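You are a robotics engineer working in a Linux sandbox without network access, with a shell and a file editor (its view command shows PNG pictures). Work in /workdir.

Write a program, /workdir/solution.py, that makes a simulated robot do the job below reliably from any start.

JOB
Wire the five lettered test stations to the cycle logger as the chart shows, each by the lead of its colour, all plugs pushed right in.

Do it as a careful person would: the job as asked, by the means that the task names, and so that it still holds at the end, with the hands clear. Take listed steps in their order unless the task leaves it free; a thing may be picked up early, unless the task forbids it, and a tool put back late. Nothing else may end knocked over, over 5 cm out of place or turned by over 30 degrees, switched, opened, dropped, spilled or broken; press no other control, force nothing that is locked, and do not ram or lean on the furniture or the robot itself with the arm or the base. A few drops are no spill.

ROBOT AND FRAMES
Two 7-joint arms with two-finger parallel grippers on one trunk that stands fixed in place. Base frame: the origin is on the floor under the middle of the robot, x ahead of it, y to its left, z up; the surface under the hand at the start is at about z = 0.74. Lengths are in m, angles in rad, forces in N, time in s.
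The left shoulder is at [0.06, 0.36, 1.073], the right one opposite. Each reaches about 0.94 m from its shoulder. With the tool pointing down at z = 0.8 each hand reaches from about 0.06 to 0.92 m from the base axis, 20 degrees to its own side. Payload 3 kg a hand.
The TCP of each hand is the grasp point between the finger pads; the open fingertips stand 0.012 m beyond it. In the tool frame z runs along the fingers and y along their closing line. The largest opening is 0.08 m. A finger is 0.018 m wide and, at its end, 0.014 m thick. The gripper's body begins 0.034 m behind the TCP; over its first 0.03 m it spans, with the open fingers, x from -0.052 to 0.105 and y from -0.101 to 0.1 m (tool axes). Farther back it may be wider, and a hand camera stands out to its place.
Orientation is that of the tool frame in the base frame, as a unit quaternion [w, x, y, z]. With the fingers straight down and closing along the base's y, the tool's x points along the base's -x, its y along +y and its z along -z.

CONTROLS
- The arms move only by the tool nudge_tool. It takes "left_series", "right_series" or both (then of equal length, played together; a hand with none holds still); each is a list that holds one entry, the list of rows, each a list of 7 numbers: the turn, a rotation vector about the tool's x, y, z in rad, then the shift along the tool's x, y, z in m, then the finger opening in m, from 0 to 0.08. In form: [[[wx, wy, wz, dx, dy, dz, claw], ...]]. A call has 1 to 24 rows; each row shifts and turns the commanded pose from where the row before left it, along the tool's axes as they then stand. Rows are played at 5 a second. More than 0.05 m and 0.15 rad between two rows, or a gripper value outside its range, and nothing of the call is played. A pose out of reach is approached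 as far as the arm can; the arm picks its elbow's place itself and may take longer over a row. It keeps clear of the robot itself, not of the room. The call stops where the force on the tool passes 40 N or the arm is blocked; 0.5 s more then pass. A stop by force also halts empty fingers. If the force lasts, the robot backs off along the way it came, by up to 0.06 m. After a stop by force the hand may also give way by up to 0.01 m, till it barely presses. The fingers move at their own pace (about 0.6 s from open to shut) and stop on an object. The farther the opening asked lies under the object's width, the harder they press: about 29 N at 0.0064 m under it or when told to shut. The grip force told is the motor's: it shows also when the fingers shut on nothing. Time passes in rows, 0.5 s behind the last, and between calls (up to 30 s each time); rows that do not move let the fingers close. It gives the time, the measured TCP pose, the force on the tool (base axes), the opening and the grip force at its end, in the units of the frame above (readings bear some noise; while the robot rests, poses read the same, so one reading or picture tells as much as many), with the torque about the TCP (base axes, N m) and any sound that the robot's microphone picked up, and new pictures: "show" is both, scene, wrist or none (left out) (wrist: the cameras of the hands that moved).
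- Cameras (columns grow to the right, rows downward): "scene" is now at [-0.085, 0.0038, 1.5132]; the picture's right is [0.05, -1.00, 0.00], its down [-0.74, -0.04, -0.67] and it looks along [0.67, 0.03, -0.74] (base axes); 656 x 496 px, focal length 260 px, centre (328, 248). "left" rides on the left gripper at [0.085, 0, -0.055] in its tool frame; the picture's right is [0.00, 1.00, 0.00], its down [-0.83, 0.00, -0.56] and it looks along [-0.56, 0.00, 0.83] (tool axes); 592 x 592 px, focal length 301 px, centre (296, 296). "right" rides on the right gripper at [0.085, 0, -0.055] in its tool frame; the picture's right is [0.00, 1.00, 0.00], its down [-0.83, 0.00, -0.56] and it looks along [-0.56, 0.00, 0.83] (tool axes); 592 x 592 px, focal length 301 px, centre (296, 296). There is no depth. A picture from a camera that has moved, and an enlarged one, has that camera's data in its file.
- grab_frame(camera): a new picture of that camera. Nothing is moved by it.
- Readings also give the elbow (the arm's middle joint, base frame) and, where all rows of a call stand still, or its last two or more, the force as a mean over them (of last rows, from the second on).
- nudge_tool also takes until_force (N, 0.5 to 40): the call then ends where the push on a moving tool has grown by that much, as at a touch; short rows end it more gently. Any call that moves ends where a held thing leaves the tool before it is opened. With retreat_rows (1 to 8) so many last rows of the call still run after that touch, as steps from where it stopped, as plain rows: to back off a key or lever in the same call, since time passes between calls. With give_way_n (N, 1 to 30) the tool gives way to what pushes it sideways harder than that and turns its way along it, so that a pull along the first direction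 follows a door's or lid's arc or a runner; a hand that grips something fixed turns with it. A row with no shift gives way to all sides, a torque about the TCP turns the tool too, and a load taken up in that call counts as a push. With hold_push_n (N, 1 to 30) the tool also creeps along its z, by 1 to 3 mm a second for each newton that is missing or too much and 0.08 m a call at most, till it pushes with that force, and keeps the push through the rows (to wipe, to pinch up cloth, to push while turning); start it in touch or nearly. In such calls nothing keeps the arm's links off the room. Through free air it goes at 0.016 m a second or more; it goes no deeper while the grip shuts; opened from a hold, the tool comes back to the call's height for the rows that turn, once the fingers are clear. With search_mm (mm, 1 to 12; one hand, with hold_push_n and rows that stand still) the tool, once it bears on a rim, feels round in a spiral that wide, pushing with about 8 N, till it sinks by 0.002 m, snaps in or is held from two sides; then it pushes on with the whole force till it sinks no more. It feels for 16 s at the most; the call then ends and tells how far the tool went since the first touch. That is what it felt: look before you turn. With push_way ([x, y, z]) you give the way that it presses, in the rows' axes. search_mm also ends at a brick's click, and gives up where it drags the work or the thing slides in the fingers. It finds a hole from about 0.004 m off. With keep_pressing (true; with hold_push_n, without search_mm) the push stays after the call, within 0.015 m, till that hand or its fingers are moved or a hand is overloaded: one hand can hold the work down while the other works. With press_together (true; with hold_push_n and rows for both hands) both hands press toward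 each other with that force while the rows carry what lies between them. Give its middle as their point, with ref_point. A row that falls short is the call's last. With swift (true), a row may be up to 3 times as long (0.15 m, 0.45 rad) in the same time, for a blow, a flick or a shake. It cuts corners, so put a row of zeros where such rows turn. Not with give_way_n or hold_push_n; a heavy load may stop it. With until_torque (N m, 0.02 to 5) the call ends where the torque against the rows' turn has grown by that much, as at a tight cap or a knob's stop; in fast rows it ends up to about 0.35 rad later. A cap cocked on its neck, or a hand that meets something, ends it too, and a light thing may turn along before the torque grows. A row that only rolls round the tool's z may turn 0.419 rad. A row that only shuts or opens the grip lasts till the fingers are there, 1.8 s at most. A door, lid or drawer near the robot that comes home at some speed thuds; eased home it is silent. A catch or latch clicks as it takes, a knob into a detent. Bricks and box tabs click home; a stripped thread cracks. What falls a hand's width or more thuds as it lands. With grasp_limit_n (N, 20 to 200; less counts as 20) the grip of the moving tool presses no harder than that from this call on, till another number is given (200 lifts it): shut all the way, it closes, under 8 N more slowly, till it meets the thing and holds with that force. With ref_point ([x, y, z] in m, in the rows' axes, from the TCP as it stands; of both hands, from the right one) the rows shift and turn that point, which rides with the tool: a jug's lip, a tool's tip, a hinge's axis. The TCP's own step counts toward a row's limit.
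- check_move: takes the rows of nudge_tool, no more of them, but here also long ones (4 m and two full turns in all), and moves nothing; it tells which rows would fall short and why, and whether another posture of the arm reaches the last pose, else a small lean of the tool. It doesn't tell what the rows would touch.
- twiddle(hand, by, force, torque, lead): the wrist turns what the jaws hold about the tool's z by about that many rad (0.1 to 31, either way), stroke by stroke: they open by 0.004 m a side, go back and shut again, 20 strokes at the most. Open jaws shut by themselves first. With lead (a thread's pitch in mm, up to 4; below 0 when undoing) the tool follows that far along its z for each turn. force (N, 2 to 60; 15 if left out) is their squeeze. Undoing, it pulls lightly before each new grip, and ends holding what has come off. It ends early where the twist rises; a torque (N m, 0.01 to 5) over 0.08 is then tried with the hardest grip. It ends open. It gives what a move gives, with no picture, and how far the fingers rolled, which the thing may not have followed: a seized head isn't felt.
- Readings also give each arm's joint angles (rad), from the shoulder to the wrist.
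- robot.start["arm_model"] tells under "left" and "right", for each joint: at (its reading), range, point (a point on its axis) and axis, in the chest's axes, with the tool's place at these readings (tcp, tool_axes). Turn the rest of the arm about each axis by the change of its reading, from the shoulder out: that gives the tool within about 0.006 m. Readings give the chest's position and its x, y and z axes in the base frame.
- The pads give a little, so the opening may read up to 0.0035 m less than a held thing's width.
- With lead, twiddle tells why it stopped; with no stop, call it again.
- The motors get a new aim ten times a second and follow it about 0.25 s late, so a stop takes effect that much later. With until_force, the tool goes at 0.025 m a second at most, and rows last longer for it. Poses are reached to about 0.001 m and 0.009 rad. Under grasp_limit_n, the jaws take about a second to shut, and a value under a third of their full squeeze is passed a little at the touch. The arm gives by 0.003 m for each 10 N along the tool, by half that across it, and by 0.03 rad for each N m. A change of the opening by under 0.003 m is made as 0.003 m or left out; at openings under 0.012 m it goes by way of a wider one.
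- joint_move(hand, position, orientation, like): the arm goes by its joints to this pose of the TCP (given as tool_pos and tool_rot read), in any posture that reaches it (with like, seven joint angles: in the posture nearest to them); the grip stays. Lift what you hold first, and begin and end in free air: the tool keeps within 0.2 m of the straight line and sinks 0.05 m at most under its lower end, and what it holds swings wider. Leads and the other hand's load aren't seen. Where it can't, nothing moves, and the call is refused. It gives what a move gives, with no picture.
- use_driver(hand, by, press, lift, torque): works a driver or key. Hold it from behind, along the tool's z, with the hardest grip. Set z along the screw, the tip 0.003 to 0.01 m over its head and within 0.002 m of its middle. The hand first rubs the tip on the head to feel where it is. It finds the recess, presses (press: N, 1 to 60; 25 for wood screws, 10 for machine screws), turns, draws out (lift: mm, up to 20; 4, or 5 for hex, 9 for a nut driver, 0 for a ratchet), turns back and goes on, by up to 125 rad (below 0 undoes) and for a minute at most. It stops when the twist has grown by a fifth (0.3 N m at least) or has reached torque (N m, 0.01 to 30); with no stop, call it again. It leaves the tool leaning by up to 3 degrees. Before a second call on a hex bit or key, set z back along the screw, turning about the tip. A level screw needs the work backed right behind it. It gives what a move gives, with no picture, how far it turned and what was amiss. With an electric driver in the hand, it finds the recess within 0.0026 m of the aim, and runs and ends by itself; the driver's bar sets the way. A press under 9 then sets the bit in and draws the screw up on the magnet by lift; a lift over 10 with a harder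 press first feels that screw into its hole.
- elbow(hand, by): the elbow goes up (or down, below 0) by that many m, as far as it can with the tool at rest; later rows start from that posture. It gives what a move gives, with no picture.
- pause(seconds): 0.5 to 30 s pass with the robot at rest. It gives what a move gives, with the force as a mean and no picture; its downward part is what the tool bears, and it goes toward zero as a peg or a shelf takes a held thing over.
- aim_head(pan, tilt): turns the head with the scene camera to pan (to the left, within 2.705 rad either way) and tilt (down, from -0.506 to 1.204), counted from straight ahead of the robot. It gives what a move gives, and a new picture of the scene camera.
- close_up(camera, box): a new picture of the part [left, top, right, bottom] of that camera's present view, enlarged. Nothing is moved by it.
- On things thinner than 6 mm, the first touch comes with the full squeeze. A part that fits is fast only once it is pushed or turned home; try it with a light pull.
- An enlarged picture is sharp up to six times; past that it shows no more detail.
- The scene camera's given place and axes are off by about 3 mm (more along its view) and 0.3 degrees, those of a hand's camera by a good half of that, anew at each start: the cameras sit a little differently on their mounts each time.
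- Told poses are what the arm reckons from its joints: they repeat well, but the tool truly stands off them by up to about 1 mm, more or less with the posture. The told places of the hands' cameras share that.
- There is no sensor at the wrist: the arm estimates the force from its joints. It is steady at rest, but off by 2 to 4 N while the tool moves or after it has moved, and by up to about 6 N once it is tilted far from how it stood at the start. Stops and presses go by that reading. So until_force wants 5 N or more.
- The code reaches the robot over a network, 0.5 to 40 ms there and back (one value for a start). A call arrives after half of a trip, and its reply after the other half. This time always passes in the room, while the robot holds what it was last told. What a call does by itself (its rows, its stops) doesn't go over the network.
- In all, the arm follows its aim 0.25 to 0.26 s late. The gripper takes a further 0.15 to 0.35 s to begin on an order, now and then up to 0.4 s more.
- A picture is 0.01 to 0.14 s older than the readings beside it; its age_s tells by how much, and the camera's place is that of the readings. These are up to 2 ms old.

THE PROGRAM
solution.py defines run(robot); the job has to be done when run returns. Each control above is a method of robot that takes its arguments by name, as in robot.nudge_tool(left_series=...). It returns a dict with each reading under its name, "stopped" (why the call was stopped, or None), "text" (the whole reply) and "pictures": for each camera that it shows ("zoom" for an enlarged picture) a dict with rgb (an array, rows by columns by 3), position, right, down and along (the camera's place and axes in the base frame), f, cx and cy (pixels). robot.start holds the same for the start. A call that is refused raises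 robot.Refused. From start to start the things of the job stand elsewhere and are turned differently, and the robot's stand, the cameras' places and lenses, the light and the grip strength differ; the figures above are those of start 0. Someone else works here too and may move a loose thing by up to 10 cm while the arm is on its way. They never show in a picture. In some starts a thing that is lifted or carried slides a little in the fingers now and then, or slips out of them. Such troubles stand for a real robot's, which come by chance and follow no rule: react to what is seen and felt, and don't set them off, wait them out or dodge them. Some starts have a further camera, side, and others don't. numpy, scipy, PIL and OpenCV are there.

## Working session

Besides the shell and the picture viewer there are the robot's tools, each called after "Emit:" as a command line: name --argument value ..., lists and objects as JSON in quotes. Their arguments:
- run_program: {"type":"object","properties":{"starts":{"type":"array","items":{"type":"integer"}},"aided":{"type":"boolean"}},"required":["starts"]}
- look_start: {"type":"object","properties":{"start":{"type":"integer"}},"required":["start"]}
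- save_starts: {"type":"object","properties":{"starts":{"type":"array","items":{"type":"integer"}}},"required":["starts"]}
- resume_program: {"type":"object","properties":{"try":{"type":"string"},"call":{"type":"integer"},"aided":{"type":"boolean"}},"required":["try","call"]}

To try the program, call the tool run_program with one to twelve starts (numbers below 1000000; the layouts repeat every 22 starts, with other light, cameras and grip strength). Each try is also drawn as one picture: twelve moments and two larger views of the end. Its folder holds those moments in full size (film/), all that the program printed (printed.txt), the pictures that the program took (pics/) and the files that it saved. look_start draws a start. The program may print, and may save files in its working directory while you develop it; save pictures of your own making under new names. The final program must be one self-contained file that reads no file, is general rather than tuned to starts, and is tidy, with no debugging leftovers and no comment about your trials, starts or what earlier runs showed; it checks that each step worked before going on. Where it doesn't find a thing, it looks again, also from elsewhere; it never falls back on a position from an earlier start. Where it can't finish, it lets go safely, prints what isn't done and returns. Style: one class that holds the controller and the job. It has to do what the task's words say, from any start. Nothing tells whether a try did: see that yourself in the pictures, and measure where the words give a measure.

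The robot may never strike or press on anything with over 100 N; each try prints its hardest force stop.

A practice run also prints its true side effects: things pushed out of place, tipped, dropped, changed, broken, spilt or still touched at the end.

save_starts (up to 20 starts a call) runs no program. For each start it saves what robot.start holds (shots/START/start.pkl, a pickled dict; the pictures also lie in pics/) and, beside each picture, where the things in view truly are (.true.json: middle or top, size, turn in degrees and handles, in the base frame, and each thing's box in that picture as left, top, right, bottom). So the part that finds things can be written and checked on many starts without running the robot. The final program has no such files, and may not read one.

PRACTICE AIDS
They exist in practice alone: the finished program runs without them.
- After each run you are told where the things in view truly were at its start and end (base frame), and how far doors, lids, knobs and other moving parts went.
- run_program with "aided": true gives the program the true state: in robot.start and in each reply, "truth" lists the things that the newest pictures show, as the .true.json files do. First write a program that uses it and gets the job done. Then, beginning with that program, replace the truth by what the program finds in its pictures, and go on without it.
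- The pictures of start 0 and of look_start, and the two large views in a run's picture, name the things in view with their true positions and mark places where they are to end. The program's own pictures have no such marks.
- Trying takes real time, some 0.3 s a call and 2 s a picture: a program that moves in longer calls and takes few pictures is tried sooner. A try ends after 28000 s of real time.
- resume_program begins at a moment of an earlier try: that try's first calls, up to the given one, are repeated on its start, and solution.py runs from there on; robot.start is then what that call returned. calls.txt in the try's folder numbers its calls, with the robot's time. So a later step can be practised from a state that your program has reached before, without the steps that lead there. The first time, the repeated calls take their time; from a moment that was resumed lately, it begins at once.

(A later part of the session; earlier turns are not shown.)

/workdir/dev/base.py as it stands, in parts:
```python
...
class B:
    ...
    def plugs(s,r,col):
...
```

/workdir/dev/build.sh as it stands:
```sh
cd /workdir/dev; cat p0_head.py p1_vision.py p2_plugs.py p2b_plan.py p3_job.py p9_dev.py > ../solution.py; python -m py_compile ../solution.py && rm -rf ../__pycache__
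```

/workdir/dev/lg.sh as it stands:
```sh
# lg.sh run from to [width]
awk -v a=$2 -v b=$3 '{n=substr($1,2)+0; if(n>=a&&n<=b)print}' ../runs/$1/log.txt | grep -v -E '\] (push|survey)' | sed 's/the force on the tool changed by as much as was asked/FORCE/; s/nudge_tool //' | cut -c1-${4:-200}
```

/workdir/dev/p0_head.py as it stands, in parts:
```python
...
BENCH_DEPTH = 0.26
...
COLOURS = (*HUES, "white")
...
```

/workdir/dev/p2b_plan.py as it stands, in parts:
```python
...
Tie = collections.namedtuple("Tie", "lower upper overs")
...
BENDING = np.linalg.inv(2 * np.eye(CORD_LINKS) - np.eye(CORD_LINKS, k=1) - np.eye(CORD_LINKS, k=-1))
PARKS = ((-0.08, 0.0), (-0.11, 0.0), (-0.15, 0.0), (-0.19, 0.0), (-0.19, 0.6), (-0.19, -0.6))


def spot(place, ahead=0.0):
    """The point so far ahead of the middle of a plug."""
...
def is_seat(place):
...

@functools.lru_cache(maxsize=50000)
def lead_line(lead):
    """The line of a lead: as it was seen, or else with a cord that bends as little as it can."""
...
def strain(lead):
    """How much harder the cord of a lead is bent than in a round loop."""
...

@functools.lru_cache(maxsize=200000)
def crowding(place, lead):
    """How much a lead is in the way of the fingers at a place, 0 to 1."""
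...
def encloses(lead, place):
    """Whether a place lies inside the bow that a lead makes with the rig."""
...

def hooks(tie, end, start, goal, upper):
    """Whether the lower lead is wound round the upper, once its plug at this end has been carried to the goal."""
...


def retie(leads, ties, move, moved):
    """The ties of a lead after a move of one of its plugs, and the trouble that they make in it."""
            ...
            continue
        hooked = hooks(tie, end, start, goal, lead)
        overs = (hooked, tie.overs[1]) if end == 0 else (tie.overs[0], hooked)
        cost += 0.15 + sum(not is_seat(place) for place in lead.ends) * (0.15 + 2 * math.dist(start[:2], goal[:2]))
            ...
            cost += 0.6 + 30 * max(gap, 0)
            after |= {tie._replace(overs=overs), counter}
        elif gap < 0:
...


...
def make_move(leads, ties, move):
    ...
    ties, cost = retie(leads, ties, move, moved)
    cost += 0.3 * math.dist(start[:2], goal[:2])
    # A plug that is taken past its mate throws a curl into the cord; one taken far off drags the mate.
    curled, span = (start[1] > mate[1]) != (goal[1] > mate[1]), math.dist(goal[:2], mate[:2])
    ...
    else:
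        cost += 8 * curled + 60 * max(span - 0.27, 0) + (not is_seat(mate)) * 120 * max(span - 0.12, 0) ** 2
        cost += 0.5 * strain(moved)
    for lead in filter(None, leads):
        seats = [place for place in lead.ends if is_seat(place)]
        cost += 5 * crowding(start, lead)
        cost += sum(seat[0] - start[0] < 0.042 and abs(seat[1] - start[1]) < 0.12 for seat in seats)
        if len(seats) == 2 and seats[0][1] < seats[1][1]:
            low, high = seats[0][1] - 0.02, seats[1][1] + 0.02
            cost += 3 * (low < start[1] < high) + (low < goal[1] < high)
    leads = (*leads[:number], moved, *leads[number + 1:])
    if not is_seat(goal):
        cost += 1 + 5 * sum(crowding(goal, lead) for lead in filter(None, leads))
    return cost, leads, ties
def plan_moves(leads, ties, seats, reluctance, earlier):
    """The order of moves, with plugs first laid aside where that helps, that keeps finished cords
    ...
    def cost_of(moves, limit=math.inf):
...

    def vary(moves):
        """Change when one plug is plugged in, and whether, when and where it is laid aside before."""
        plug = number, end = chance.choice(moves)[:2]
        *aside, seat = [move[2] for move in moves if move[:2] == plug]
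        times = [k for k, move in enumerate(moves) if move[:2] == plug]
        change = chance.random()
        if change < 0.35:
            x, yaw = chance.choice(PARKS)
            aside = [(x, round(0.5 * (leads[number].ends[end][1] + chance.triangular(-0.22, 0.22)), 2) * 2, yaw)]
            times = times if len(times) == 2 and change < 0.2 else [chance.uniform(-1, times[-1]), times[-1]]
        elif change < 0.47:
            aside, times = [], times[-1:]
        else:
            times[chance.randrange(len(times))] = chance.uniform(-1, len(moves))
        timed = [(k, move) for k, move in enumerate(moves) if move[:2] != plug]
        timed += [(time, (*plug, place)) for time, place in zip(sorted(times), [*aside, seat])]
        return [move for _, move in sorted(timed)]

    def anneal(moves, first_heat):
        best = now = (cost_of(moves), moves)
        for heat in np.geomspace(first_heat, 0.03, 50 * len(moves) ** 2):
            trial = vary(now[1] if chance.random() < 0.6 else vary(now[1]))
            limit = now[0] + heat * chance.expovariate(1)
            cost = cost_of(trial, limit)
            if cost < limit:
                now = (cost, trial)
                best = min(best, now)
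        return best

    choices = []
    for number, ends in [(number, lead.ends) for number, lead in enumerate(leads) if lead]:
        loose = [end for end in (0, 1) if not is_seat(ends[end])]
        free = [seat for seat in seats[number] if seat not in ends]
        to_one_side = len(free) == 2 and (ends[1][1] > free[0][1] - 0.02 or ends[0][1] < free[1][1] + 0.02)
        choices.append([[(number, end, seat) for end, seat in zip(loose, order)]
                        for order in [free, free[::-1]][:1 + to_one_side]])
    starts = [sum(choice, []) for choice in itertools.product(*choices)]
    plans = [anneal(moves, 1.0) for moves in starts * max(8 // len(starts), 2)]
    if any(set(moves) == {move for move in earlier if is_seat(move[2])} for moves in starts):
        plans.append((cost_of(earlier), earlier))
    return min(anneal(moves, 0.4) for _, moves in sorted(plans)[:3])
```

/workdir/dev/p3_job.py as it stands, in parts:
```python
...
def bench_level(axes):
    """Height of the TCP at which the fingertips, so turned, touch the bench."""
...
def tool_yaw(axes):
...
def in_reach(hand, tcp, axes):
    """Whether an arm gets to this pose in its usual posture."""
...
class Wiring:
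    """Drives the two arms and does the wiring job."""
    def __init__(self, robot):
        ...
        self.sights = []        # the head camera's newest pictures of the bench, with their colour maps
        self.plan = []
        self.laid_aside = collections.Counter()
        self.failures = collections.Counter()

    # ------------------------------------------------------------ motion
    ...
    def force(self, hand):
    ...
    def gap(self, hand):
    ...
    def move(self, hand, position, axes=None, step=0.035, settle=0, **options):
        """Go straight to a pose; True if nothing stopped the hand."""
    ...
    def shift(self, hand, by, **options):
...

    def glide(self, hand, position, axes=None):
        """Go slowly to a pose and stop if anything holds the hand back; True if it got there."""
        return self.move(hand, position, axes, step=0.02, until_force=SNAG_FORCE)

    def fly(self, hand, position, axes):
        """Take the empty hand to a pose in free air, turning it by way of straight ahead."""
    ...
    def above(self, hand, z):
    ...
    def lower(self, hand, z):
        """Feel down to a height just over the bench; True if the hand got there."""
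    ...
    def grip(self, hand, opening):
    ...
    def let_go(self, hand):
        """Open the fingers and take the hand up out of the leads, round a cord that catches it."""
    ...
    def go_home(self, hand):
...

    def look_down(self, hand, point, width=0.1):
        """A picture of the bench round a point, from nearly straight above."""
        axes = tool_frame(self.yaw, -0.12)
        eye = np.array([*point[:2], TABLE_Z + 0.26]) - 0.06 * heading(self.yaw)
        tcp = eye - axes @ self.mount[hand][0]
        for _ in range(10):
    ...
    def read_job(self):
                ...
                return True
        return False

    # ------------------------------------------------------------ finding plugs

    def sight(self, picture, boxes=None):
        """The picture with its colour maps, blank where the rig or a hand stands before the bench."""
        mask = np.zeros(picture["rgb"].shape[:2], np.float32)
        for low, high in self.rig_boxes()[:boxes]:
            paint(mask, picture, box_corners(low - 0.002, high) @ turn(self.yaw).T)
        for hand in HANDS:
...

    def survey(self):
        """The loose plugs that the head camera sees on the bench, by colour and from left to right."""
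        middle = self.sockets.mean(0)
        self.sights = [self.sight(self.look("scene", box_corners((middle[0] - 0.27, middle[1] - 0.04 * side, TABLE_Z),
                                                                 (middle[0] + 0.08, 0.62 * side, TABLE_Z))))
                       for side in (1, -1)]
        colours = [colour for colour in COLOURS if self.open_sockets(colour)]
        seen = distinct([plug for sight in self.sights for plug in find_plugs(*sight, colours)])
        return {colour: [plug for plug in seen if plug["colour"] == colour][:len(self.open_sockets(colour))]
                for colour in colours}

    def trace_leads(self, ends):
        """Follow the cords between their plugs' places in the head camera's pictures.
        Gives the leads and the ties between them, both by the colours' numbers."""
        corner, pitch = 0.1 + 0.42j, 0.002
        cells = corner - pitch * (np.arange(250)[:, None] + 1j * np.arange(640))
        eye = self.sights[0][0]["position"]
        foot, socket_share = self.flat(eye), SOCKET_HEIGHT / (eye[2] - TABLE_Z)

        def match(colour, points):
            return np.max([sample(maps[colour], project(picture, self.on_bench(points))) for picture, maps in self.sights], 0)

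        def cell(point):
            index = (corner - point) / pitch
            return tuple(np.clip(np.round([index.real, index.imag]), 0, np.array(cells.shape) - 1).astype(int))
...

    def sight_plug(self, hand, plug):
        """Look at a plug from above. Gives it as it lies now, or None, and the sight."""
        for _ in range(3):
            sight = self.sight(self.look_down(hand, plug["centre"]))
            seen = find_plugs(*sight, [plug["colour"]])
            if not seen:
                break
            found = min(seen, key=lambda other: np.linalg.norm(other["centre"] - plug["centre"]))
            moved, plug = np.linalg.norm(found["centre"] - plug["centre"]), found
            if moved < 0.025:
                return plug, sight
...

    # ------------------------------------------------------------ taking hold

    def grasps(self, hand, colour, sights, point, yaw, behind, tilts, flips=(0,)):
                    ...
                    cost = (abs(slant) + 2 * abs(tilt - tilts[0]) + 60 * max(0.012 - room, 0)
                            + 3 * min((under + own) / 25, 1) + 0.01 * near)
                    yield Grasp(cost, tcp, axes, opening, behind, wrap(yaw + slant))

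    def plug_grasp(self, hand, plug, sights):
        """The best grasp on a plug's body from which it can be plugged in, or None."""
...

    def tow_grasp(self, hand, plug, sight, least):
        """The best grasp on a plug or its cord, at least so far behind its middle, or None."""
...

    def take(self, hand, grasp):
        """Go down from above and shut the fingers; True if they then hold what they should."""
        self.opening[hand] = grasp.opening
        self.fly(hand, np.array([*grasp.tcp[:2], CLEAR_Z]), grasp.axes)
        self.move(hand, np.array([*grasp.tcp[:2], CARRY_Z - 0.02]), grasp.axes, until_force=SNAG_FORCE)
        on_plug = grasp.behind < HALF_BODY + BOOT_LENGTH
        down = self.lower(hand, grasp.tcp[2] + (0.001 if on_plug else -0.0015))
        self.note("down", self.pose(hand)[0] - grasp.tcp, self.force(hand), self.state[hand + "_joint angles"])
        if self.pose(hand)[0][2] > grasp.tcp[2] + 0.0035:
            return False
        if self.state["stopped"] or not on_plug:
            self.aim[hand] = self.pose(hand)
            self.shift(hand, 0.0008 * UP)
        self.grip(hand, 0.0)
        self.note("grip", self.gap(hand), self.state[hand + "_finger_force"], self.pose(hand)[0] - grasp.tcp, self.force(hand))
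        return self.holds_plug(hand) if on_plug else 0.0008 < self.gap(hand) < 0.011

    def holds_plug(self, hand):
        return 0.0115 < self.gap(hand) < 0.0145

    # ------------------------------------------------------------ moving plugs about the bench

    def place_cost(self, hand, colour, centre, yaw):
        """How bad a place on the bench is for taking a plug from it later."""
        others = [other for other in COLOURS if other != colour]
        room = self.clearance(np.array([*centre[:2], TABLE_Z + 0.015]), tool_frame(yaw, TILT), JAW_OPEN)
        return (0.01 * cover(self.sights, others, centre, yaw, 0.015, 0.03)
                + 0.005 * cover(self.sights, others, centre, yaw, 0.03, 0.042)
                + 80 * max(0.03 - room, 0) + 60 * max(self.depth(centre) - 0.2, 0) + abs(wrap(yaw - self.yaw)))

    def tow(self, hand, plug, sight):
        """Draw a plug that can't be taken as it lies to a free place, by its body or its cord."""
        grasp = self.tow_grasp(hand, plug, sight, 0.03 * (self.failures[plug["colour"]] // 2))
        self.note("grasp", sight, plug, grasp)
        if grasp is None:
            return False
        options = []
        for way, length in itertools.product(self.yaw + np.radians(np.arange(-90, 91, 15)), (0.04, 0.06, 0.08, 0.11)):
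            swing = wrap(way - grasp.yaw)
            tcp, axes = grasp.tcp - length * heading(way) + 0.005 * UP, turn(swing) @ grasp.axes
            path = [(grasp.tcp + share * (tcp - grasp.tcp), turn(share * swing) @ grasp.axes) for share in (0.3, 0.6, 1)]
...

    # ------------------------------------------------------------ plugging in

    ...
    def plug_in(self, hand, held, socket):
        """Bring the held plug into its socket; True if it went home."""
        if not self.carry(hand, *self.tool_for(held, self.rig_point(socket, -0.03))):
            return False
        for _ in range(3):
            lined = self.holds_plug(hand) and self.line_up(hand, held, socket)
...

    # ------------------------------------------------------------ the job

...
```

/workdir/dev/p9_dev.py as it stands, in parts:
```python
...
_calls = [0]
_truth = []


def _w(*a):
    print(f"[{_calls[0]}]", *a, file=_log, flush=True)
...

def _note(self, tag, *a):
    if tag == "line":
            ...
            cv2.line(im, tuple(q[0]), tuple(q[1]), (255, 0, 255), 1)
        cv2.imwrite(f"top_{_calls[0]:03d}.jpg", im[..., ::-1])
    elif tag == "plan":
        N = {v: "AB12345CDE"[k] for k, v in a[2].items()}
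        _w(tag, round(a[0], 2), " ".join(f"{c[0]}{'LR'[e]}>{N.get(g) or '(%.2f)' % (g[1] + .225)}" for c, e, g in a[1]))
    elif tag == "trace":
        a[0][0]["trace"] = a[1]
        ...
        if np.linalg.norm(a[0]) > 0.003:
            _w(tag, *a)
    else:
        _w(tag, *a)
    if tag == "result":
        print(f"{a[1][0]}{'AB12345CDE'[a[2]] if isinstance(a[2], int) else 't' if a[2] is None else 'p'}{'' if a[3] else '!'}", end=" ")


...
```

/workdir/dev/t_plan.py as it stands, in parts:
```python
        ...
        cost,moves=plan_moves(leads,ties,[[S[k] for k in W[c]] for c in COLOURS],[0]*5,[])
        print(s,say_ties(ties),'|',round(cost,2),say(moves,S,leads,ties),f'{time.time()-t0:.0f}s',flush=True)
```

```bash
cd /workdir/dev; python - <<'E'
s=open('p2b_plan.py').read()
a=s.index('@functools.lru_cache(maxsize=50000)\ndef strain');b=s.index('@functools.lru_cache(maxsize=200000)\ndef crowding')
s=s[:a]+s[b:]
s=s.replace("        cost += 0.5 * strain(moved)\n","")
s=s.replace("cost += 1 + 5 * sum(crowding(goal","cost += 1 + 0.2 * abs(goal[2]) + 5 * sum(crowding(goal")
s=s.replace("tie._replace(overs=overs)","Tie(number, other, overs)")
open('p2b_plan.py','w').write(s)
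E
cat > t_opt.py <<'E'
from t_plan import *
import t_plan,replay
src=open('p2b_plan.py').read()
for name,rep in (('base',[]),('hot',[('anneal(moves, 1.0)','anneal(moves, 2.0)')]),('long',[('anneal(moves, 1.0)','anneal(moves, 1.5)'),('50 * len','200 * len'),('0.03, ','0.08, ')])):
    t=src
    for a,b in rep: t=t.replace(a,b)
    exec(t,replay.__dict__)
    for s in map(int,sys.argv[1:]):
        leads,ties,S=layout(s);t0=time.time()
        cost,moves=replay.plan_moves(leads,ties,[[S[k] for k in W[c]] for c in COLOURS],[0]*5,[])
        print(name,s,round(cost,2),say(moves,S,leads,ties) if name=='long' else '',f'{time.time()-t0:.0f}s',flush=True)
E
python t_opt.py 1 2 3 > /tmp/a.txt & python t_opt.py 4 5 8 > /tmp/b.txt; wait; cat /tmp/a.txt /tmp/b.txt | sort -k2,2n -s
```

```text
base 1 10.62  11s
hot 1 10.2  12s
long 1 10.2 oL>(0.11,-0.28,0):1.3* yL>A* bR>(0.08,-0.10,0):2.3* wL>(0.19,-0.06,0):2.6 oR>E bL>3 wR>C:1.4 yR>2 rR>(0.11,0.12,0):1.7 rL>B bR>D wL>1:0.7 rR>4 oL>5 37s
base 2 13.75  13s
hot 2 13.74  12s
long 2 13.74 oL>(0.19,-0.24,0):2.9* bL>3:1.2* yR>2:1.2* yL>A:1.1* wL>C* wR>(0.11,-0.26,0):1.0* bR>D:1.5* rR>(0.11,0.12,0):1.6* rL>B* rR>4* wR>1:1.5* oR>E:0.5* oL>5:1.1* 36s
base 3 12.21  12s
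hot 3 12.7  12s
long 3 11.67 rL>(0.19,0.29,-34):1.2* yR>2* yL>A* wL>C:1.5* oR>(0.11,-0.38,0):2.3* wR>(0.19,-0.32,34):2.1 oL>E rR>(0.11,0.12,0):1.5 rL>B bL>3 bR>D rR>4 oR>5:1.3 wR>1:1.6 43s
base 4 12.58  29s
hot 4 13.91  33s
long 4 11.14 oL>E* wL>(0.19,-0.15,0):1.0* rR>(0.08,0.29,0):1.0* wR>C:0.4* yR>(0.15,0.02,0):2.1 bR>(0.08,-0.06,0):1.0 bL>3 bR>D yR>2 yL>A wL>1:1.3 oR>5:1.3 rR>B:1.2 rL>4:1.3 110s
base 5 15.91  12s
hot 5 16.24  13s
long 5 13.13 bL>(0.19,0.02,0):3.9* yR>2* oL>E* yL>A* rR>(0.11,0.15,0):2.4* bR>(0.15,-0.15,0):2.4 rL>B wL>(0.08,-0.10,0):1.0 wR>C wL>1 bL>3:0.9 bR>D oR>5:1.3 rR>4:0.5 43s
base 8 13.98  11s
hot 8 12.74  13s
long 8 10.41 wL>(0.15,-0.12,0):2.0 bR>(0.19,-0.06,34):1.2 bL>3:0.5 wR>C rR>B:1.8 oL>E yR>2 yL>A wL>1 bR>D:1.6 oR>5:1.3 rL>4:1.5 43s
```

```bash
cd /workdir/dev; python - <<'E'
s=open('p2b_plan.py').read()
s=s.replace("    cost += 0.3 * math.dist(start[:2], goal[:2])\n","    cost += 0.3 * math.dist(start[:2], goal[:2]) + 0.12 * sum(any(tie.overs) for tie in ties)\n")
a=s.index('    def vary(moves):')
s=s[:a]+'''    def vary(moves):
        """Change when a plug is plugged in, whether, when and where it is laid aside before,
        or which of its lead's two sockets it takes."""
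        plug = number, end = chance.choice(moves)[:2]
        *aside, seat = [move[2] for move in moves if move[:2] == plug]
        times = [k for k, move in enumerate(moves) if move[:2] == plug]
        change = chance.random()
        if change < 0.04 and not any(map(is_seat, leads[number].ends)):
            return [(n, 1 - e if n == number else e, place) for n, e, place in moves if n != number or is_seat(place)]
        if change < 0.45:
            x, yaw = chance.choice(PARKS)
            aside = [(x, round(0.5 * (leads[number].ends[end][1] + chance.triangular(-0.22, 0.22)), 2) * 2, yaw)]
            if len(times) == 1 or change < 0.3:
                times = [chance.triangular(-1, times[-1], -1), times[-1]]
        elif change < 0.55:
            aside, times = [], times[-1:]
        else:
            times[chance.randrange(len(times))] = chance.uniform(-1, len(moves))
        timed = [(k, move) for k, move in enumerate(moves) if move[:2] != plug]
        timed += [(time, (*plug, place)) for time, place in zip(sorted(times), [*aside, seat])]
        return [move for _, move in sorted(timed)]

    def anneal(plan, heats):
        best = plan
        for heat in heats:
            trial = vary(plan[1] if chance.random() < 0.6 else vary(plan[1]))
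            limit = plan[0] + heat * chance.expovariate(1)
            cost = cost_of(trial, limit)
            if cost < limit:
                plan = (cost, trial)
                best = min(best, plan)
        return best

    direct = [(number, end, seat) for number, lead in enumerate(leads) if lead
              for end, seat in zip([end for end in (0, 1) if not is_seat(lead.ends[end])],
                                   [seat for seat in seats[number] if seat not in lead.ends])]
    effort = 12 * len(direct) ** 3 + 300
    plans = [anneal((cost_of(direct), direct), np.geomspace(1.2, 0.15, effort)) for _ in range(12)]
    last = [move for move in earlier if is_seat(move[2])]
    if all(sorted(map(part, last)) == sorted(map(part, direct)) for part in (lambda m: m[:2], lambda m: m[::2])):
        plans.append((cost_of(earlier), earlier))
    return min(anneal(plan, np.geomspace(0.4, 0.03, 2 * effort)) for plan in sorted(plans)[:3])
'''
open('p2b_plan.py','w').write(s)
E
python t_plan.py 0 1 2 3 4 5 > /tmp/a.txt & python t_plan.py 6 7 8 9 10 11 > /tmp/b.txt; wait; cat /tmp/a.txt /tmp/b.txt
```

```text
0  | 6.75 oL>(0.11,-0.26,0):1.0 yL>A bL>3 wR>C wL>(0.19,-0.06,0):1.0 bR>D:0.9 yR>2 wL>1:0.8 oR>E oL>5 rR>B:1.5 rL>4:1.3 15s
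1 b<w10 w<b10 | 10.86 bR>(0.08,-0.10,0):2.5* wL>(0.19,-0.06,0):2.6 oL>E yL>A bL>3 yR>2 rR>B:1.0 wR>C:1.4 bR>D wL>1:0.7 rL>4:1.3 oR>5:1.3 19s
2 o<w10 y<b01 b<y01 w<o10 | 12.35 oL>(0.19,-0.24,0):3.2* yR>(0.15,0.02,0):2.4 bL>3 wL>(0.19,-0.07,0):1.1 wR>C:0.6 oR>E:0.5 bR>D yR>2 yL>A rR>B:1.0 wL>1:1.9 rL>4:1.3 oL>5 22s
3 o<w01 b<w00 w<o01 | 12.58 wR>(0.19,-0.26,0):4.4 oL>(0.11,-0.28,0):1.0 oR>E yR>2 yL>A rR>B:0.5 wL>C:0.8 bL>3:0.6 bR>D rL>4:2.3 oL>5 wR>1:2.8 18s
4 y<b01 b<y01 | 11.14 yR>(0.15,0.02,0):2.1 rR>(0.08,0.29,0):1.0 oL>E bR>(0.08,-0.06,0):1.0 wL>(0.19,-0.15,0):1.0 bL>3 wR>C:0.4 bR>D yR>2 yL>A wL>1:1.3 oR>5:1.3 rR>B:1.2 rL>4:1.3 30s
5 y<b10 b<y10 b<w01 w<b01 | 13.74 bL>(0.19,0.02,0):4.2* yR>2:0.3* yL>A:0.3* bR>(0.15,-0.15,0):2.4 oL>E wL>(0.08,-0.10,0):1.0 rR>B:1.5 wR>C wL>1 bL>3:0.9 bR>D oR>5:1.3 rL>4:1.3 21s
6 o<w00 | 7.11 wR>C yL>A wL>(0.19,-0.04,0):1.2 bR>(0.11,-0.04,0):1.0 bL>3 bR>D wL>1 yR>2 rR>B:2.6 oR>E oL>5:0.4 rL>4:1.3 18s
7  | 7.7 rR>(0.08,0.29,0):1.0 oL>E yR>2 yL>A rR>B:1.0 bL>3 wL>(0.19,-0.15,0):1.0 wR>C:0.4 bR>D wL>1:1.3 rL>4:1.3 oR>5:1.3 22s
8 b<w10 w<b10 | 10.41 wL>(0.15,-0.12,0):2.0 bR>(0.19,-0.06,34):1.2 oL>E bL>3:0.5 wR>C yR>2 rR>B:1.8 yL>A wL>1 bR>D:1.6 rL>4:1.5 oR>5:1.3 22s
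9 b<w00 | 7.94 rL>(0.11,0.27,0):1.0 oL>E bR>D:2.1 yR>2 yL>A rR>B wR>C wL>1:0.6 bL>3 rL>4:1.3 oR>5:2.3 13s
10 w<b00 | 9.07 oL>(0.11,-0.28,0):1.1 rR>(0.19,0.24,34):1.2 bR>(0.19,-0.04,34):1.3 bL>3:0.4 wL>(0.11,-0.12,0):1.0 yR>2 wR>C oR>E yL>A rR>B:0.4 wL>1 bR>D:2.1 oL>5 rL>4:1.3 27s
11 o<w00 | 9.03 bR>(0.19,-0.10,34):1.4 bL>3:0.8 yR>2 yL>A rR>B:2.3 wL>(0.11,-0.13,0):1.2 wR>C oL>E wL>1 bR>D:0.4 rL>4:1.3 oR>5:1.3 20s
```

```bash
cd /workdir/dev; grep -n "result left red" ../runs/014_start4/log.txt | head -12; bash lg.sh 014_start4 255 345 190 | head -60
```

```text
152:[307] result left red None False
156:[314] result left red None False
162:[324] result left red None False
170:[340] result left red None True
174:[348] result left red None False
181:[363] result left red None True
189:[379] result left red None True
227:[446] result left red [0.6396 0.4408 0.7827] True
233:[459] result left red None False
[260] line rel [ 5.3 -0.  -7.1] rot [ 0.  -0.1  0.1] 0.92 ring [0.7183 0.0852 0.7827] 1.0
[261] before [-4.3179 -0.1934 -0.1257]
[262] touch [ 6.0821 -0.2181 -0.026 ] [-1.7 -1.8  2.3]
[270] result right orange 6 True
[276] plan 3.8 yL>A yR>2 rR>B rL>4
[278] grasp yellow(0.622,0.334,50|0.85,1.0,1.0) cost 0.70 behind 0.005 yaw 65 tilt 18
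[282] down [ 0.0001 -0.0012  0.0011] [-0.9  0.7  1.9] [0.421, 0.635, -0.333, 2.183, -0.38, 0.283, 1.651]
[283] grip 0.0132 27.2 [ 0.0002 -0.0012  0.0011] [-0.7  0.8  1.9]
[289] line rel [ 4.3 -0.  -7.6] rot [-0.4 -0.5  0.3] 1.0 ring [0.7209 0.3897 0.7827] 0.98
[290] before [-3.9036 -0.1771 -0.5368]
[291] touch [ 6.6775 -0.0208 -0.1142] [-5.9  2.2  1.4]
[299] result left yellow 0 True
[307] blocked False
[307] grasp red(0.735,0.486,29|0.94,0.9,1.0) cost 2.44 behind 0.005 yaw -109 tilt 18
[307] result left red None False
[314] blocked False
[314] grasp red(0.736,0.487,29|0.93,0.9,1.0) cost 2.40 behind 0.005 yaw -109 tilt 18
[314] result left red None False
[321] blocked False
[321] grasp red(0.736,0.487,30|0.91,0.9,1.0) cost 2.46 behind 0.135 yaw 19 tilt 0
[324]   .. stopped in row 9 (left hand): FORCE; the commanded pose now lies on the row's line, as far along as the tool got [] [('left', [0.6445, 0.3967, 0.7603], [0.3, 0.4, 3.8])]
[324] down [0.0012 0.0002 0.0083] [0.3 0.4 3.8] [-0.244, 0.653, 0.166, 2.042, -0.22, 0.461, 0.415]
[324] result left red None False
[332] blocked False
[332] grasp red(0.735,0.487,31|0.91,0.9,1.0) cost 2.71 behind 0.175 yaw -30 tilt 0
[336]   .. stopped in row 11 (left hand): FORCE; the commanded pose now lies on the row's line, as far along as the tool got [] [('left', [0.6056, 0.407, 0.753], [0.4, 0.4, 2.0])]
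[336] down [-0.0001 -0.0001  0.001 ] [0.4 0.4 2. ] [-0.3, 0.607, 0.183, 2.173, -0.279, 0.386, -0.403]
[338] grip 0.0032 27.2 [-0.      0.0002  0.0018] [0.  0.2 1.4]
[338] tow 3.0530961508374386 [-0.0001 -0.04    0.005 ] 89.8291763798019
[340] result left red None True
```

```bash
cd /workdir/dev; python - <<'E'
s=open('p2b_plan.py').read()
s=s.replace('''PARKS = ((-0.08, 0.0), (-0.11, 0.0), (-0.15, 0.0), (-0.19, 0.0), (-0.19, 0.6), (-0.19, -0.6))
''','''# The x and yaw with which a plug can be laid aside. To TOWED_X it is not carried but drawn by its cord.
TOWED_X = -0.18
PARKS = ((-0.08, 0.0), (-0.11, 0.0), (-0.15, 0.0), (-0.19, 0.0), (-0.19, 0.6), (-0.19, -0.6), (TOWED_X, 0.0))
''')
a=s.index('def hooks(');b=s.index('def retie(')
s=s[:a]+s[b:]
s=s.replace("        hooked = hooks(tie, end, start, goal, lead)\n","        hooked = (tie.overs[end] + (encloses(lead, start) + encloses(lead, goal)) * (goal[0] != TOWED_X)) % 2\n")
s=s.replace('''    for lead in filter(None, leads):
        seats = [place for place in lead.ends if is_seat(place)]
        cost += 5 * crowding(start, lead)
        cost += sum(seat[0] - start[0] < 0.042 and abs(seat[1] - start[1]) < 0.12 for seat in seats)
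        if len(seats) == 2 and seats[0][1] < seats[1][1]:
            low, high = seats[0][1] - 0.02, seats[1][1] + 0.02
            cost += 3 * (low < start[1] < high) + (low < goal[1] < high)
''','''    cramped = 0.0
    for lead in filter(None, leads):
        seats = [place for place in lead.ends if is_seat(place)]
        cramped += 5 * crowding(start, lead)
        cramped += sum(seat[0] - start[0] < 0.042 and abs(seat[1] - start[1]) < 0.12 for seat in seats)
        if len(seats) == 2 and seats[0][1] < seats[1][1]:
            low, high = seats[0][1] - 0.02, seats[1][1] + 0.02
            cost += 3 * (low < start[1] < high) + (low < goal[1] < high)
    if goal[0] == TOWED_X:
        cost += 3.5 + 20 * abs(goal[1] - start[1]) + 100 * max(-0.14 - start[0], 0)
    else:
        cost += cramped
''')
open('p2b_plan.py','w').write(s)

s=open('p3_job.py').read()
s=s.replace('''        self.plan = []
        self.laid_aside = collections.Counter()
        self.failures = collections.Counter()
''','''        self.leads = {}         # the leads as last seen, by the numbers of their colours
        self.ties = frozenset()
        self.plan = []
        self.trail = []         # the poses by which the held plug has come
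        self.misses = []        # the grasps that failed
        self.laid_aside = collections.Counter()
        self.snags = collections.Counter()
''')
s=s.replace('''    def glide(self, hand, position, axes=None):
        """Go slowly to a pose and stop if anything holds the hand back; True if it got there."""
        return self.move(hand, position, axes, step=0.02, until_force=SNAG_FORCE)
''','''    def glide(self, hand, position, axes=None, force=SNAG_FORCE):
        """Go slowly to a pose and stop if anything holds the hand back; True if it got there."""
        return self.move(hand, position, axes, step=0.02, until_force=force)
''')
s=s.replace('''    def look_down(self, hand, point, width=0.1):
        """A picture of the bench round a point, from nearly straight above."""
        axes = tool_frame(self.yaw, -0.12)
        eye = np.array([*point[:2], TABLE_Z + 0.26]) - 0.06 * heading(self.yaw)
''','''    def look_down(self, hand, point, back=0.06, width=0.1):
        """A picture of the bench round a point, from above and so far back."""
        axes = tool_frame(self.yaw, -0.12)
        eye = np.array([*point[:2], TABLE_Z + 0.26]) - back * heading(self.yaw)
''')
a=s.index('    def survey(self):');b=s.index('    def trace_leads(')
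s=s[:a]+'''    def survey(self):
        """The loose plugs on the bench, by colour. A hand camera looks for those that the head's doesn't find."""
        middle = self.sockets.mean(0)
        self.sights = [self.sight(self.look("scene", box_corners((middle[0] - 0.27, middle[1] - 0.04 * side, TABLE_Z),
                                                                 (middle[0] + 0.08, 0.66 * side, TABLE_Z))))
                       for side in (1, -1)]
        wanted = {colour: len(self.open_sockets(colour)) for colour in COLOURS if self.open_sockets(colour)}
        seen = [plug for sight in self.sights for plug in find_plugs(*sight, wanted)]

        def sort_out():
            return {colour: [plug for plug in distinct(seen) if plug["colour"] == colour][:wanted[colour]] for colour in wanted}

        for colour in wanted:
            near = np.mean([self.sockets[k] for k in self.wanted if self.wanted[k] == colour], 0)
            points = [middle + turn(self.yaw) @ [-0.08, left, -SOCKET_HEIGHT] for left in np.linspace(-0.48, 0.48, 5)]
            for point in sorted(points, key=lambda point: np.linalg.norm(point - near)):
                if len(sort_out()[colour]) < wanted[colour]:
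                    hand = self.nearest_hand(point)
                    self.note("sweep", colour, point)
                    seen += find_plugs(*self.sight(self.look_down(hand, point, width=0.17)), wanted)
                    self.go_home(hand)
        return sort_out()

'''+s[b:]
a=s.index('    def sight_plug(');b=s.index('    # ------------------------------------------------------------ taking hold')
s=s[:a]+'''    def sight_plug(self, hand, plug):
        """Look at a plug from above. Gives it as it lies now, or None if it isn't there, and the sight."""
        for back in (0.06, 0.15, 0.0):
            sight = self.sight(self.look_down(hand, plug["centre"], back))
            for found in find_plugs(*sight, [plug["colour"]]):
                if np.linalg.norm(found["centre"] - plug["centre"]) < 0.025:
                    return found, sight
        return None, sight

'''+s[b:]
s=s.replace('''                            + 3 * min((under + own) / 25, 1) + 0.01 * near)
''','''                            + 3 * min((under + own) / 25, 1) + 0.01 * near)
                    cost += sum(np.linalg.norm(miss.tcp - tcp) < 0.012 and 0.5 + (miss.axes[:, 0] @ axes[:, 0] > 0.98)
                                for miss in self.misses)
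''')
a=s.index('    def tow_grasp(');b=s.index('    def take(')
s=s[:a]+'''    def tow_grasps(self, hand, plug, sight):
        """The best grasps on a plug and along its cord, the best first."""
        back = -heading(plug["yaw"])
        spots = [(plug["centre"] + behind * back, plug["yaw"], behind) for behind in (0.005, 0.014)]
        line = trace_cord(sight[0], sight[1][plug["colour"]], plug["centre"] + 0.025 * back, plug["yaw"] + np.pi, 0.17)
        spots += [(line[k][0], line[k - 1][1] + np.pi, 0.03 + 0.005 * k) for k in range(3, len(line) - 1, 2)]
        self.note("trace", sight, line)
        found = []
        for point, yaw, behind in spots:
            grasps = [grasp._replace(cost=grasp.cost + 12 * behind + 0.4 * tool_yaw(grasp.axes) ** 2)
                      for grasp in self.grasps(hand, plug["colour"], [sight], point, yaw, behind, (0.0, TILT), (0, np.pi))]
            found += sorted(grasps, key=lambda grasp: grasp.cost)[:3 * (self.depth(point) < BENCH_DEPTH)]
        return sorted(found, key=lambda grasp: grasp.cost)

'''+s[b:]
a=s.index('    def take(');b=s.index('    # ------------------------------------------------------------ plugging in')
s=s[:a]+'''    def take(self, hand, grasp):
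        """Go down from above and shut the fingers; True if they then hold what they should."""
        self.opening[hand] = grasp.opening
        self.fly(hand, np.array([*grasp.tcp[:2], CLEAR_Z]), grasp.axes)
        self.move(hand, np.array([*grasp.tcp[:2], CARRY_Z - 0.02]), grasp.axes, until_force=SNAG_FORCE)
        on_plug = grasp.behind < HALF_BODY + BOOT_LENGTH
        self.lower(hand, grasp.tcp[2] + (0.001 if on_plug else -0.0015))
        self.note("down", self.pose(hand)[0] - grasp.tcp, self.force(hand))
        if self.pose(hand)[0][2] < grasp.tcp[2] + 0.0035:
            if self.state["stopped"] or not on_plug:
                self.aim[hand] = self.pose(hand)
                self.shift(hand, 0.0008 * UP)
            self.grip(hand, 0.0)
            self.note("grip", self.gap(hand), self.pose(hand)[0] - grasp.tcp, self.force(hand))
            if self.holds_plug(hand) if on_plug else 0.0008 < self.gap(hand) < 0.011:
                return True
        self.misses.append(grasp)
        return False

    def holds_plug(self, hand):
        return 0.0115 < self.gap(hand) < 0.0145

    # ------------------------------------------------------------ moving plugs about the bench

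    def passable(self, hand, start, end):
        """Whether the hand gets from one pose to another, within its reach and clear of the rig."""
        spin = wrap(tool_yaw(end[1]) - tool_yaw(start[1]))
        poses = [(start[0] + share * (end[0] - start[0]), turn(share * spin) @ start[1]) for share in np.linspace(0.2, 1, 5)]
        return all(in_reach(hand, *pose) and self.clearance(*pose, JAW_OPEN) > 0.002 for pose in poses)

    def place_cost(self, colour, centre, yaw):
        """How bad a place on the bench is for taking a plug from it later."""
        others = [other for other in COLOURS if other != colour]
        room = self.clearance(np.array([*centre[:2], TABLE_Z + 0.015]), tool_frame(yaw, TILT), JAW_OPEN)
        return (0.01 * cover(self.sights, others, centre, yaw, 0.015, 0.03)
                + 0.005 * cover(self.sights, others, centre, yaw, 0.03, 0.042)
                + 80 * max(0.03 - room, 0) + 80 * max(self.depth(centre) - 0.19, 0) + wrap(yaw - self.yaw) ** 2)

    def tow_options(self, hand, plug, grasp, uppers):
        """The poses to which a grasp can draw a plug, as (cost, TCP, axes). It should end outside the upper leads."""
        others = [other for other in COLOURS if other != plug["colour"]]
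        on_plug = grasp.behind < HALF_BODY + BOOT_LENGTH
        tether = (grasp.behind + np.linalg.norm((plug["centre"] - grasp.tcp)[:2])) / 2
        ends = self.leads[COLOURS.index(plug["colour"])].ends if COLOURS.index(plug["colour"]) in self.leads else ()
        for swing, length in itertools.product(np.radians(np.arange(-90, 91, 15) if on_plug else np.arange(-45, 46, 15)),
                                               (0.02, 0.05, 0.08, 0.11, 0.14)):
            way = grasp.yaw + swing
            tcp, axes = grasp.tcp - length * heading(way) + 0.012 * UP, turn(swing) @ grasp.axes
            if self.depth(tcp) > BENCH_DEPTH + 0.03 or not self.passable(hand, (grasp.tcp, grasp.axes), (tcp, axes)):
                continue
            x, y, _ = plug["centre"] - tcp
            yaw = way if on_plug else np.arctan2(y, x)
            centre = tcp + min(tether, np.hypot(x, y)) * heading(yaw)
            place = self.place(centre, yaw)
            cost = (grasp.cost + self.place_cost(plug["colour"], centre, yaw) + 0.4 * abs(swing) + 3 * length
                    + 0.008 * cover(self.sights, others, (tcp + grasp.tcp) / 2, way, length / 2, 0.02)
                    + 5 * sum(encloses(lead, place) for lead in uppers) + 3 * (math.dist(centre[:2], plug["centre"][:2]) < 0.015)
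                    + 100 * sum(max(abs(self.flat(tcp) - spot(end)) + grasp.behind - 0.33, 0) for end in ends if is_seat(end)))
            yield cost, tcp, axes

    def tow(self, hand, plug, sight, uppers=()):
        """Draw a plug that can't be taken as it lies to a free place, by its body or its cord."""
        best = (math.inf, None, None, None)
        for grasp in self.tow_grasps(hand, plug, sight):
            if grasp.cost < best[0]:
                best = min([best, *((*option, grasp) for option in self.tow_options(hand, plug, grasp, uppers))],
                           key=lambda option: option[0])
        _, tcp, axes, grasp = best
        self.note("grasp", sight, plug, grasp)
        if grasp is None or not self.take(hand, grasp):
            return False
        self.note("tow", _, tcp - grasp.tcp, np.degrees(tool_yaw(axes)))
        self.laid_aside[plug["colour"]] += 1
        drawn = self.glide(hand, self.above(hand, tcp[2])) and self.glide(hand, tcp, axes)
        if not drawn:
            self.misses.append(grasp)
            self.glide(hand, 0.6 * self.aim[hand][0] + 0.4 * (grasp.tcp + 0.012 * UP))
        self.lower(hand, grasp.tcp[2] + 0.003)
        return drawn

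    def carry(self, hand, plug, sight, tcp, axes):
        """Bring the held plug over the other leads to a pose; True if it got there in the fingers.
        It goes sideways well out from the rig, and low where another lead lies on its cord."""
        colour, (start, start_axes) = plug["colour"], self.aim[hand]
        route = [(start + 0.002 * UP, start_axes)]
        front = plug["centre"] + 0.02 * heading(plug["yaw"])
        back = (start - 0.02 * heading(plug["yaw"]) + 0.003 * UP, start_axes)
        others = [other for other in COLOURS if other != colour]
        if self.depth(front) < 0.06 or cover([sight], others, front, plug["yaw"], 0.014, 0.008) > 15:
            route += [back] * self.passable(hand, route[0], back)
        via = tcp - max(min(self.depth(start), 0.15) - self.depth(tcp), 0) * heading(self.yaw)
        lift = 0.06 + 0.45 * abs(self.flat(tcp).imag - self.flat(start).imag)
        lift = min(lift, 0.08 if any(COLOURS[tie.lower] == colour for tie in self.ties) else CARRY_Z - TABLE_Z)
        for z in (max(TABLE_Z + lift, tcp[2] + 0.025), CARRY_Z, CLEAR_Z):
            top = [(np.array([*point[:2], z]), frame) for point, frame in (route[-1], (via, axes), (tcp, axes))]
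            if all(self.passable(hand, *leg) for leg in itertools.pairwise(top)):
                break
        self.trail = route[:1]
        for pose in (*route[1:], *top, (tcp, axes)):
            if not self.glide(hand, *pose, force=SNAG_FORCE + 4 * min(self.snags[colour], 3)):
                self.snags[colour] += self.holds_plug(hand)
                return False
            self.trail.append(pose)
        return self.holds_plug(hand)

    def put_back(self, hand):
        """Take a plug that is still in the fingers back the way it came."""
        while self.trail and self.holds_plug(hand) and self.glide(hand, *self.trail.pop()):
            pass
        if self.holds_plug(hand):
            self.lower(hand, bench_level(self.aim[hand][1]) + 0.002)

'''+s[b:]
s=s.replace('''        """Bring the held plug into its socket; True if it went home."""
        if not self.carry(hand, *self.tool_for(held, self.rig_point(socket, -0.03))):
            return False
''','''        """Bring the plug that is held before its socket into it; True if it went home."""
''')
a=s.index('    # ------------------------------------------------------------ the job')
s=s[:a]+'''    # ------------------------------------------------------------ inspection

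    def stick_out(self, sight, socket):
        """How far the plug in a socket stands out from its seat, or None if there is none."""
        picture, maps = sight
        trials = np.array(list(itertools.product(np.arange(-0.004, 0.017, 0.0005), np.arange(-0.003, 0.0031, 0.0005))))
        centres = self.plugged[socket] + np.column_stack([-HALF_BODY - trials[:, 0], trials[:, 1], 0 * trials[:, 0]]) @ turn(self.yaw).T
        reach = 0.001 * pixels_per_metre(picture, centres[0]) + 1
        fits = outline_match(picture, maps[self.wanted[socket]], centres, np.tile(turn(self.yaw), (len(trials), 1, 1)), reach)
        self.note("seat", sight, socket, centres[fits.argmax()], trials[fits.argmax()], fits.max())
        return trials[fits.argmax(), 0] if fits.max() > 0.3 else None

    def push_home(self, hand, socket, out):
        """Take a plug that stands so far out of its socket and push it in again."""
        ring, axes = self.plugged[socket], tool_frame(self.yaw, TILT)
        centre = ring - (HALF_BODY + out) * heading(self.yaw)
        tcp = centre - 0.005 * heading(self.yaw) + (bench_level(axes) + 0.001 - TABLE_Z - PLUG_RADIUS) * UP
        self.opening[hand] = JAW_OPEN
        self.fly(hand, np.array([*tcp[:2], CLEAR_Z]), axes)
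        if self.glide(hand, tcp, axes):
            self.grip(hand, 0.0)
            if self.holds_plug(hand):
                self.press(hand, ((centre - tcp) @ axes, axes.T @ turn(self.yaw)), ring, self.force(hand), False)
        self.let_go(hand)

    def inspect(self):
        """Look at every plug in the rig from above. One that stands out is pushed home again, and a
        socket whose plug has gone counts as open. True if all were found right in."""
        sound = True
        for group in np.array_split(np.arange(10), 4):
            middle, doubtful = self.sockets[group].mean(0), {int(k): None for k in group if k in self.plugged}
            hand = self.nearest_hand(middle)
            for back in (0.02, 0.05):
                if doubtful:
                    sight = self.sight(self.look_down(hand, middle, back, 0.11), 2)
                    outs = {socket: self.stick_out(sight, socket) for socket in doubtful}
                    doubtful = {socket: out for socket, out in outs.items() if out is None or out > 0.0025}
            for socket, out in doubtful.items():
                sound = False
                if out is None:
                    del self.plugged[socket]
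                else:
                    self.push_home(hand, socket, out)
            self.go_home(hand)
        return sound

    # ------------------------------------------------------------ the job

    def next_move(self, plugs):
        """The plug to take next and the place for it, which is None if it has to be towed clear of the rig."""
        lying = {self.place(plug["centre"], plug["yaw"]): plug for found in plugs.values() for plug in found}
        ends = {}
        for number, colour in enumerate(COLOURS):
            places = [self.seat(k) for k in self.plugged if self.wanted[k] == colour]
            places += [place for place, plug in lying.items() if plug["colour"] == colour]
            if len(places) == 2:
                ends[number] = tuple(sorted(places, key=lambda place: -spot(place, 2 * HALF_BODY).imag))
        self.leads, self.ties = self.trace_leads(ends)
        self.note("survey", list(lying.values()))
        for plug in lying.values():
            if not any(self.plug_grasp(hand, plug, []) for hand in HANDS):
                return plug, None
        if not any(place in lying for pair in ends.values() for place in pair):
            return None, None
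        seats = [[self.seat(k) for k in sorted(self.wanted) if self.wanted[k] == colour] for colour in COLOURS]
        reluctance = [0.25 * self.laid_aside[colour] ** 2 for colour in COLOURS]
        leads = tuple(self.leads.get(number) for number in range(len(COLOURS)))
        cost, ((number, end, goal), *self.plan) = plan_moves(leads, self.ties, seats, reluctance, self.plan)
        self.note("plan", cost, [(number, end, goal), *self.plan])
        return lying[ends[number][end]], goal

    def choose_hand(self, plug, goal):
        """The hand that takes a plug most easily and reaches its goal."""
        point = self.on_bench(spot(goal)) if goal else plug["centre"]

        def cost(hand):
            grasp = self.plug_grasp(hand, plug, [])
            way = max(np.linalg.norm(end - SHOULDER[hand]) for end in (point, plug["centre"]))
            return (grasp.cost if grasp else 2) + 8 * way + 10 * (not in_reach(hand, point, tool_frame(self.yaw, TILT)))

        return min(HANDS, key=cost)

    def work_on(self, hand, plug, goal):
        """Take one plug to its goal, or else draw it to where it can be taken; True if that worked."""
        colour = plug["colour"]
        plug, sight = self.sight_plug(hand, plug)
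        if plug is None:
            return False
        if goal is None or goal[0] == TOWED_X:
            return self.tow(hand, plug, sight, [self.leads[tie.upper] for tie in self.ties if COLOURS[tie.lower] == colour])
        grasp = self.plug_grasp(hand, plug, [sight])
        if not grasp or grasp.cost > 3:
            self.note("blocked", grasp and grasp.cost)
            return self.tow(hand, plug, sight)
        self.note("grasp", sight, plug, grasp)
        if not self.take(hand, grasp):
            return False
        tcp, axes = self.pose(hand)
        held = ((plug["centre"] - tcp) @ axes * [1, 0, 1], axes.T @ turn(tool_yaw(axes)))
        if is_seat(goal):
            socket = next(k for k in self.wanted if self.seat(k) == goal)
            done = (self.carry(hand, plug, sight, *self.tool_for(held, self.rig_point(socket, -0.03)))
                    and self.plug_in(hand, held, socket))
        else:
            self.laid_aside[colour] += 1
            axes = turn(self.yaw + goal[2] - tool_yaw(axes)) @ axes
            tcp = np.array([*(self.on_bench(spot(goal)) - axes @ held[0])[:2], TABLE_Z + 0.035])
            done = self.carry(hand, plug, sight, tcp, axes) and self.lower(hand, bench_level(axes) + 0.002)
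        if not done:
            self.put_back(hand)
        return done

    def do_job(self):
        for hand in HANDS:
            self.go_home(hand)
            self.calibrate(hand)
        if not self.read_job():
            print("Not done: the sockets and the chart could not be read.")
            return
        self.note("job", self.wanted, self.sockets[4], self.yaw, self.lens_offset)
        for _ in range(32):
            if len(self.plugged) == len(self.wanted):
                if self.inspect():
                    break
                continue
            snags = self.snags.total()
            plug, goal = self.next_move(self.survey())
            if plug is None:
                if self.inspect():
                    break
                continue
            hand = self.choose_hand(plug, goal)
            done = self.work_on(hand, plug, goal)
            self.note("result", hand, plug["colour"], goal, done)
            self.let_go(hand)
            self.go_home(hand)
            if self.snags.total() > snags:
                self.inspect()
        self.next_move(self.survey()) if len(self.plugged) == 10 else 0


def run(robot):
    Wiring(robot).do_job()
'''
s=s.replace('''                return False
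        for _ in range(14):
            before = self.pose(hand)[0]
''','''                return False
        return self.press(hand, held, ring, rest, snapped)

    def press(self, hand, held, ring, rest, snapped):
        """Push a plug that is in its hole until it stops. True if it has snapped in."""
        ahead = heading(self.yaw)
        for _ in range(14):
            before = self.pose(hand)[0]
''')
open('p3_job.py','w').write(s)

s=open('p9_dev.py').read()
s=s.replace('''        cv2.imwrite(f"top_{''','''        for l in self.leads.values():
            for z in self.on_bench(lead_line(l)[6:-6:2]):
                cv2.circle(im, tuple(((pts[0, 0] - z)[1::-1] / .0016).astype(int)), 0, (255, 0, 255), -1)
        T = " ".join(f"{COLOURS[a][0]}<{COLOURS[b][0]}{o[0]}{o[1]}" for a, b, o in sorted(self.ties))
        _w("ties", T)
        cv2.putText(im, _last[0] + " | " + T, (4, 228), 0, 0.45, (0, 255, 255), 1, cv2.LINE_AA)
        cv2.imwrite(f"top_{''')
s=s.replace("_truth = []\n","_truth = []\n_last = ['']\n_tow = ['']\n")
s=s.replace('''        N = {v: "AB12345CDE"[k] for k, v in a[2].items()}
        _w(tag, round(a[0], 2), " ".join(f"{c[0]}{'LR'[e]}>{N.get(g) or '(%.2f)' % (g[1] + .225)}" for c, e, g in a[1]))
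''','''        _w(tag, round(a[0], 2), " ".join(f"{COLOURS[c][0]}{'LR'[e]}>{_g(self, g)}" for c, e, g in a[1]))
    elif tag == "seat":
        (c, maps), k, ce, tr, q = a
        _w(tag, "AB12345CDE"[k], np.round(tr * 1000, 1), round(q, 2))
        im = c.setdefault("im", c["rgb"].copy())
        for s, e in zip(EDGE_STARTS, EDGE_ENDS):
            p = project(c, ce + np.array([s, e]) @ turn(self.yaw).T)
            cv2.line(im, tuple((p[0] * 16).astype(int)), tuple((p[1] * 16).astype(int)), (255, 0, 255), 1, cv2.LINE_AA, 4)
        cv2.imwrite(f"seat_{_calls[0]:03d}.jpg", im[..., ::-1])
''')
s=s.replace('''def _note(''','''def _g(self, g):
    return "t" if g is None else {self.seat(k): "AB12345CDE"[k] for k in range(10)}.get(g) or "%s(%.2f,%.2f)" % ("T" * (g[0] == TOWED_X), -g[0], g[1] + .225)


def _note(''')
s=s.replace('''    if tag == "result":
        print(f"{a[1][0]}{'AB12345CDE'[a[2]] if isinstance(a[2], int) else 't' if a[2] is None else 'p'}{'' if a[3] else '!'}", end=" ")
''','''    if tag == "blocked":
        _tow[0] = "~"
    if tag == "result":
        g = _g(self, a[2])
        _last[0] = f"{a[1][0]}{g}{_tow[0]}{'' if a[3] else '!'}"
        print(f"{a[1][0]}{'p' if g[0] == '(' else g[0]}{_tow[0]}{'' if a[3] else '!'}", end=" ")
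        _tow[0] = ""
''')
s=s.replace('''    else:
        _w(tag, *a)
''','''    elif tag == "result":
        _w(tag, a[0], a[1], _g(self, a[2]), a[3])
    else:
        _w(tag, *a)
''')
open('p9_dev.py','w').write(s)
E
bash build.sh; python -m pyflakes ../solution.py 2>&1 | head; cat > t_sm.py <<'E'
from replay import *
w=state('014_start4',0);w.misses=[];w.snags=collections.Counter();w.leads={};w.ties=frozenset()
P=w.survey();t0=time.time();plug,goal=w.next_move(P);print(plug['colour'],plug['centre'],goal,time.time()-t0)
h=w.choose_hand(plug,goal);t0=time.time()
w.take=lambda h,g:print(g.cost,g.behind,g.tcp,np.degrees(tool_yaw(g.axes)))
G=w.tow_grasps(h,plug,w.sights[0]);print(len(G))
for g in G[:8]:
    o=min(w.tow_options(h,plug,g,[]),key=lambda o:o[0],default=None);print(round(g.cost,2),g.behind,round(np.degrees(tool_yaw(g.axes))),o and (round(o[0],2),o[1]-g.tcp,round(np.degrees(tool_yaw(o[2])))))
w.tow(h,plug,w.sights[0]);print(time.time()-t0)
E
python t_sm.py
```

```text
python3.13: No module named pyflakes
orange [ 0.7616 -0.2121  0.747 ] None 0.33000898361206055
1
2.2 0.014 32 (np.float64(2.64), array([-0.0763, -0.024 ,  0.012 ]), 17)
2.2026367153878432 0.014 [ 0.7478 -0.2098  0.7542] 32.47631207356583
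0.44378042221069336
```

```bash
cd /workdir/dev; python - <<'E'
s=open('p3_job.py').read()
s=s.replace('''        cost, ((number, end, goal), *self.plan) = plan_moves(leads, self.ties, seats, reluctance, self.plan)
        self.note("plan", cost, [(number, end, goal), *self.plan])
''','''        earlier = [(number, end, goal) for k, (number, end, goal) in enumerate(self.plan)
                   if number in ends and not is_seat(ends[number][end]) and (k or is_seat(goal))]
        cost, self.plan = plan_moves(leads, self.ties, seats, reluctance, earlier)
        self.note("plan", cost, self.plan)
        number, end, goal = self.plan[0]
''')
open('p3_job.py','w').write(s)
E
bash build.sh
```

```text
(no output)
```

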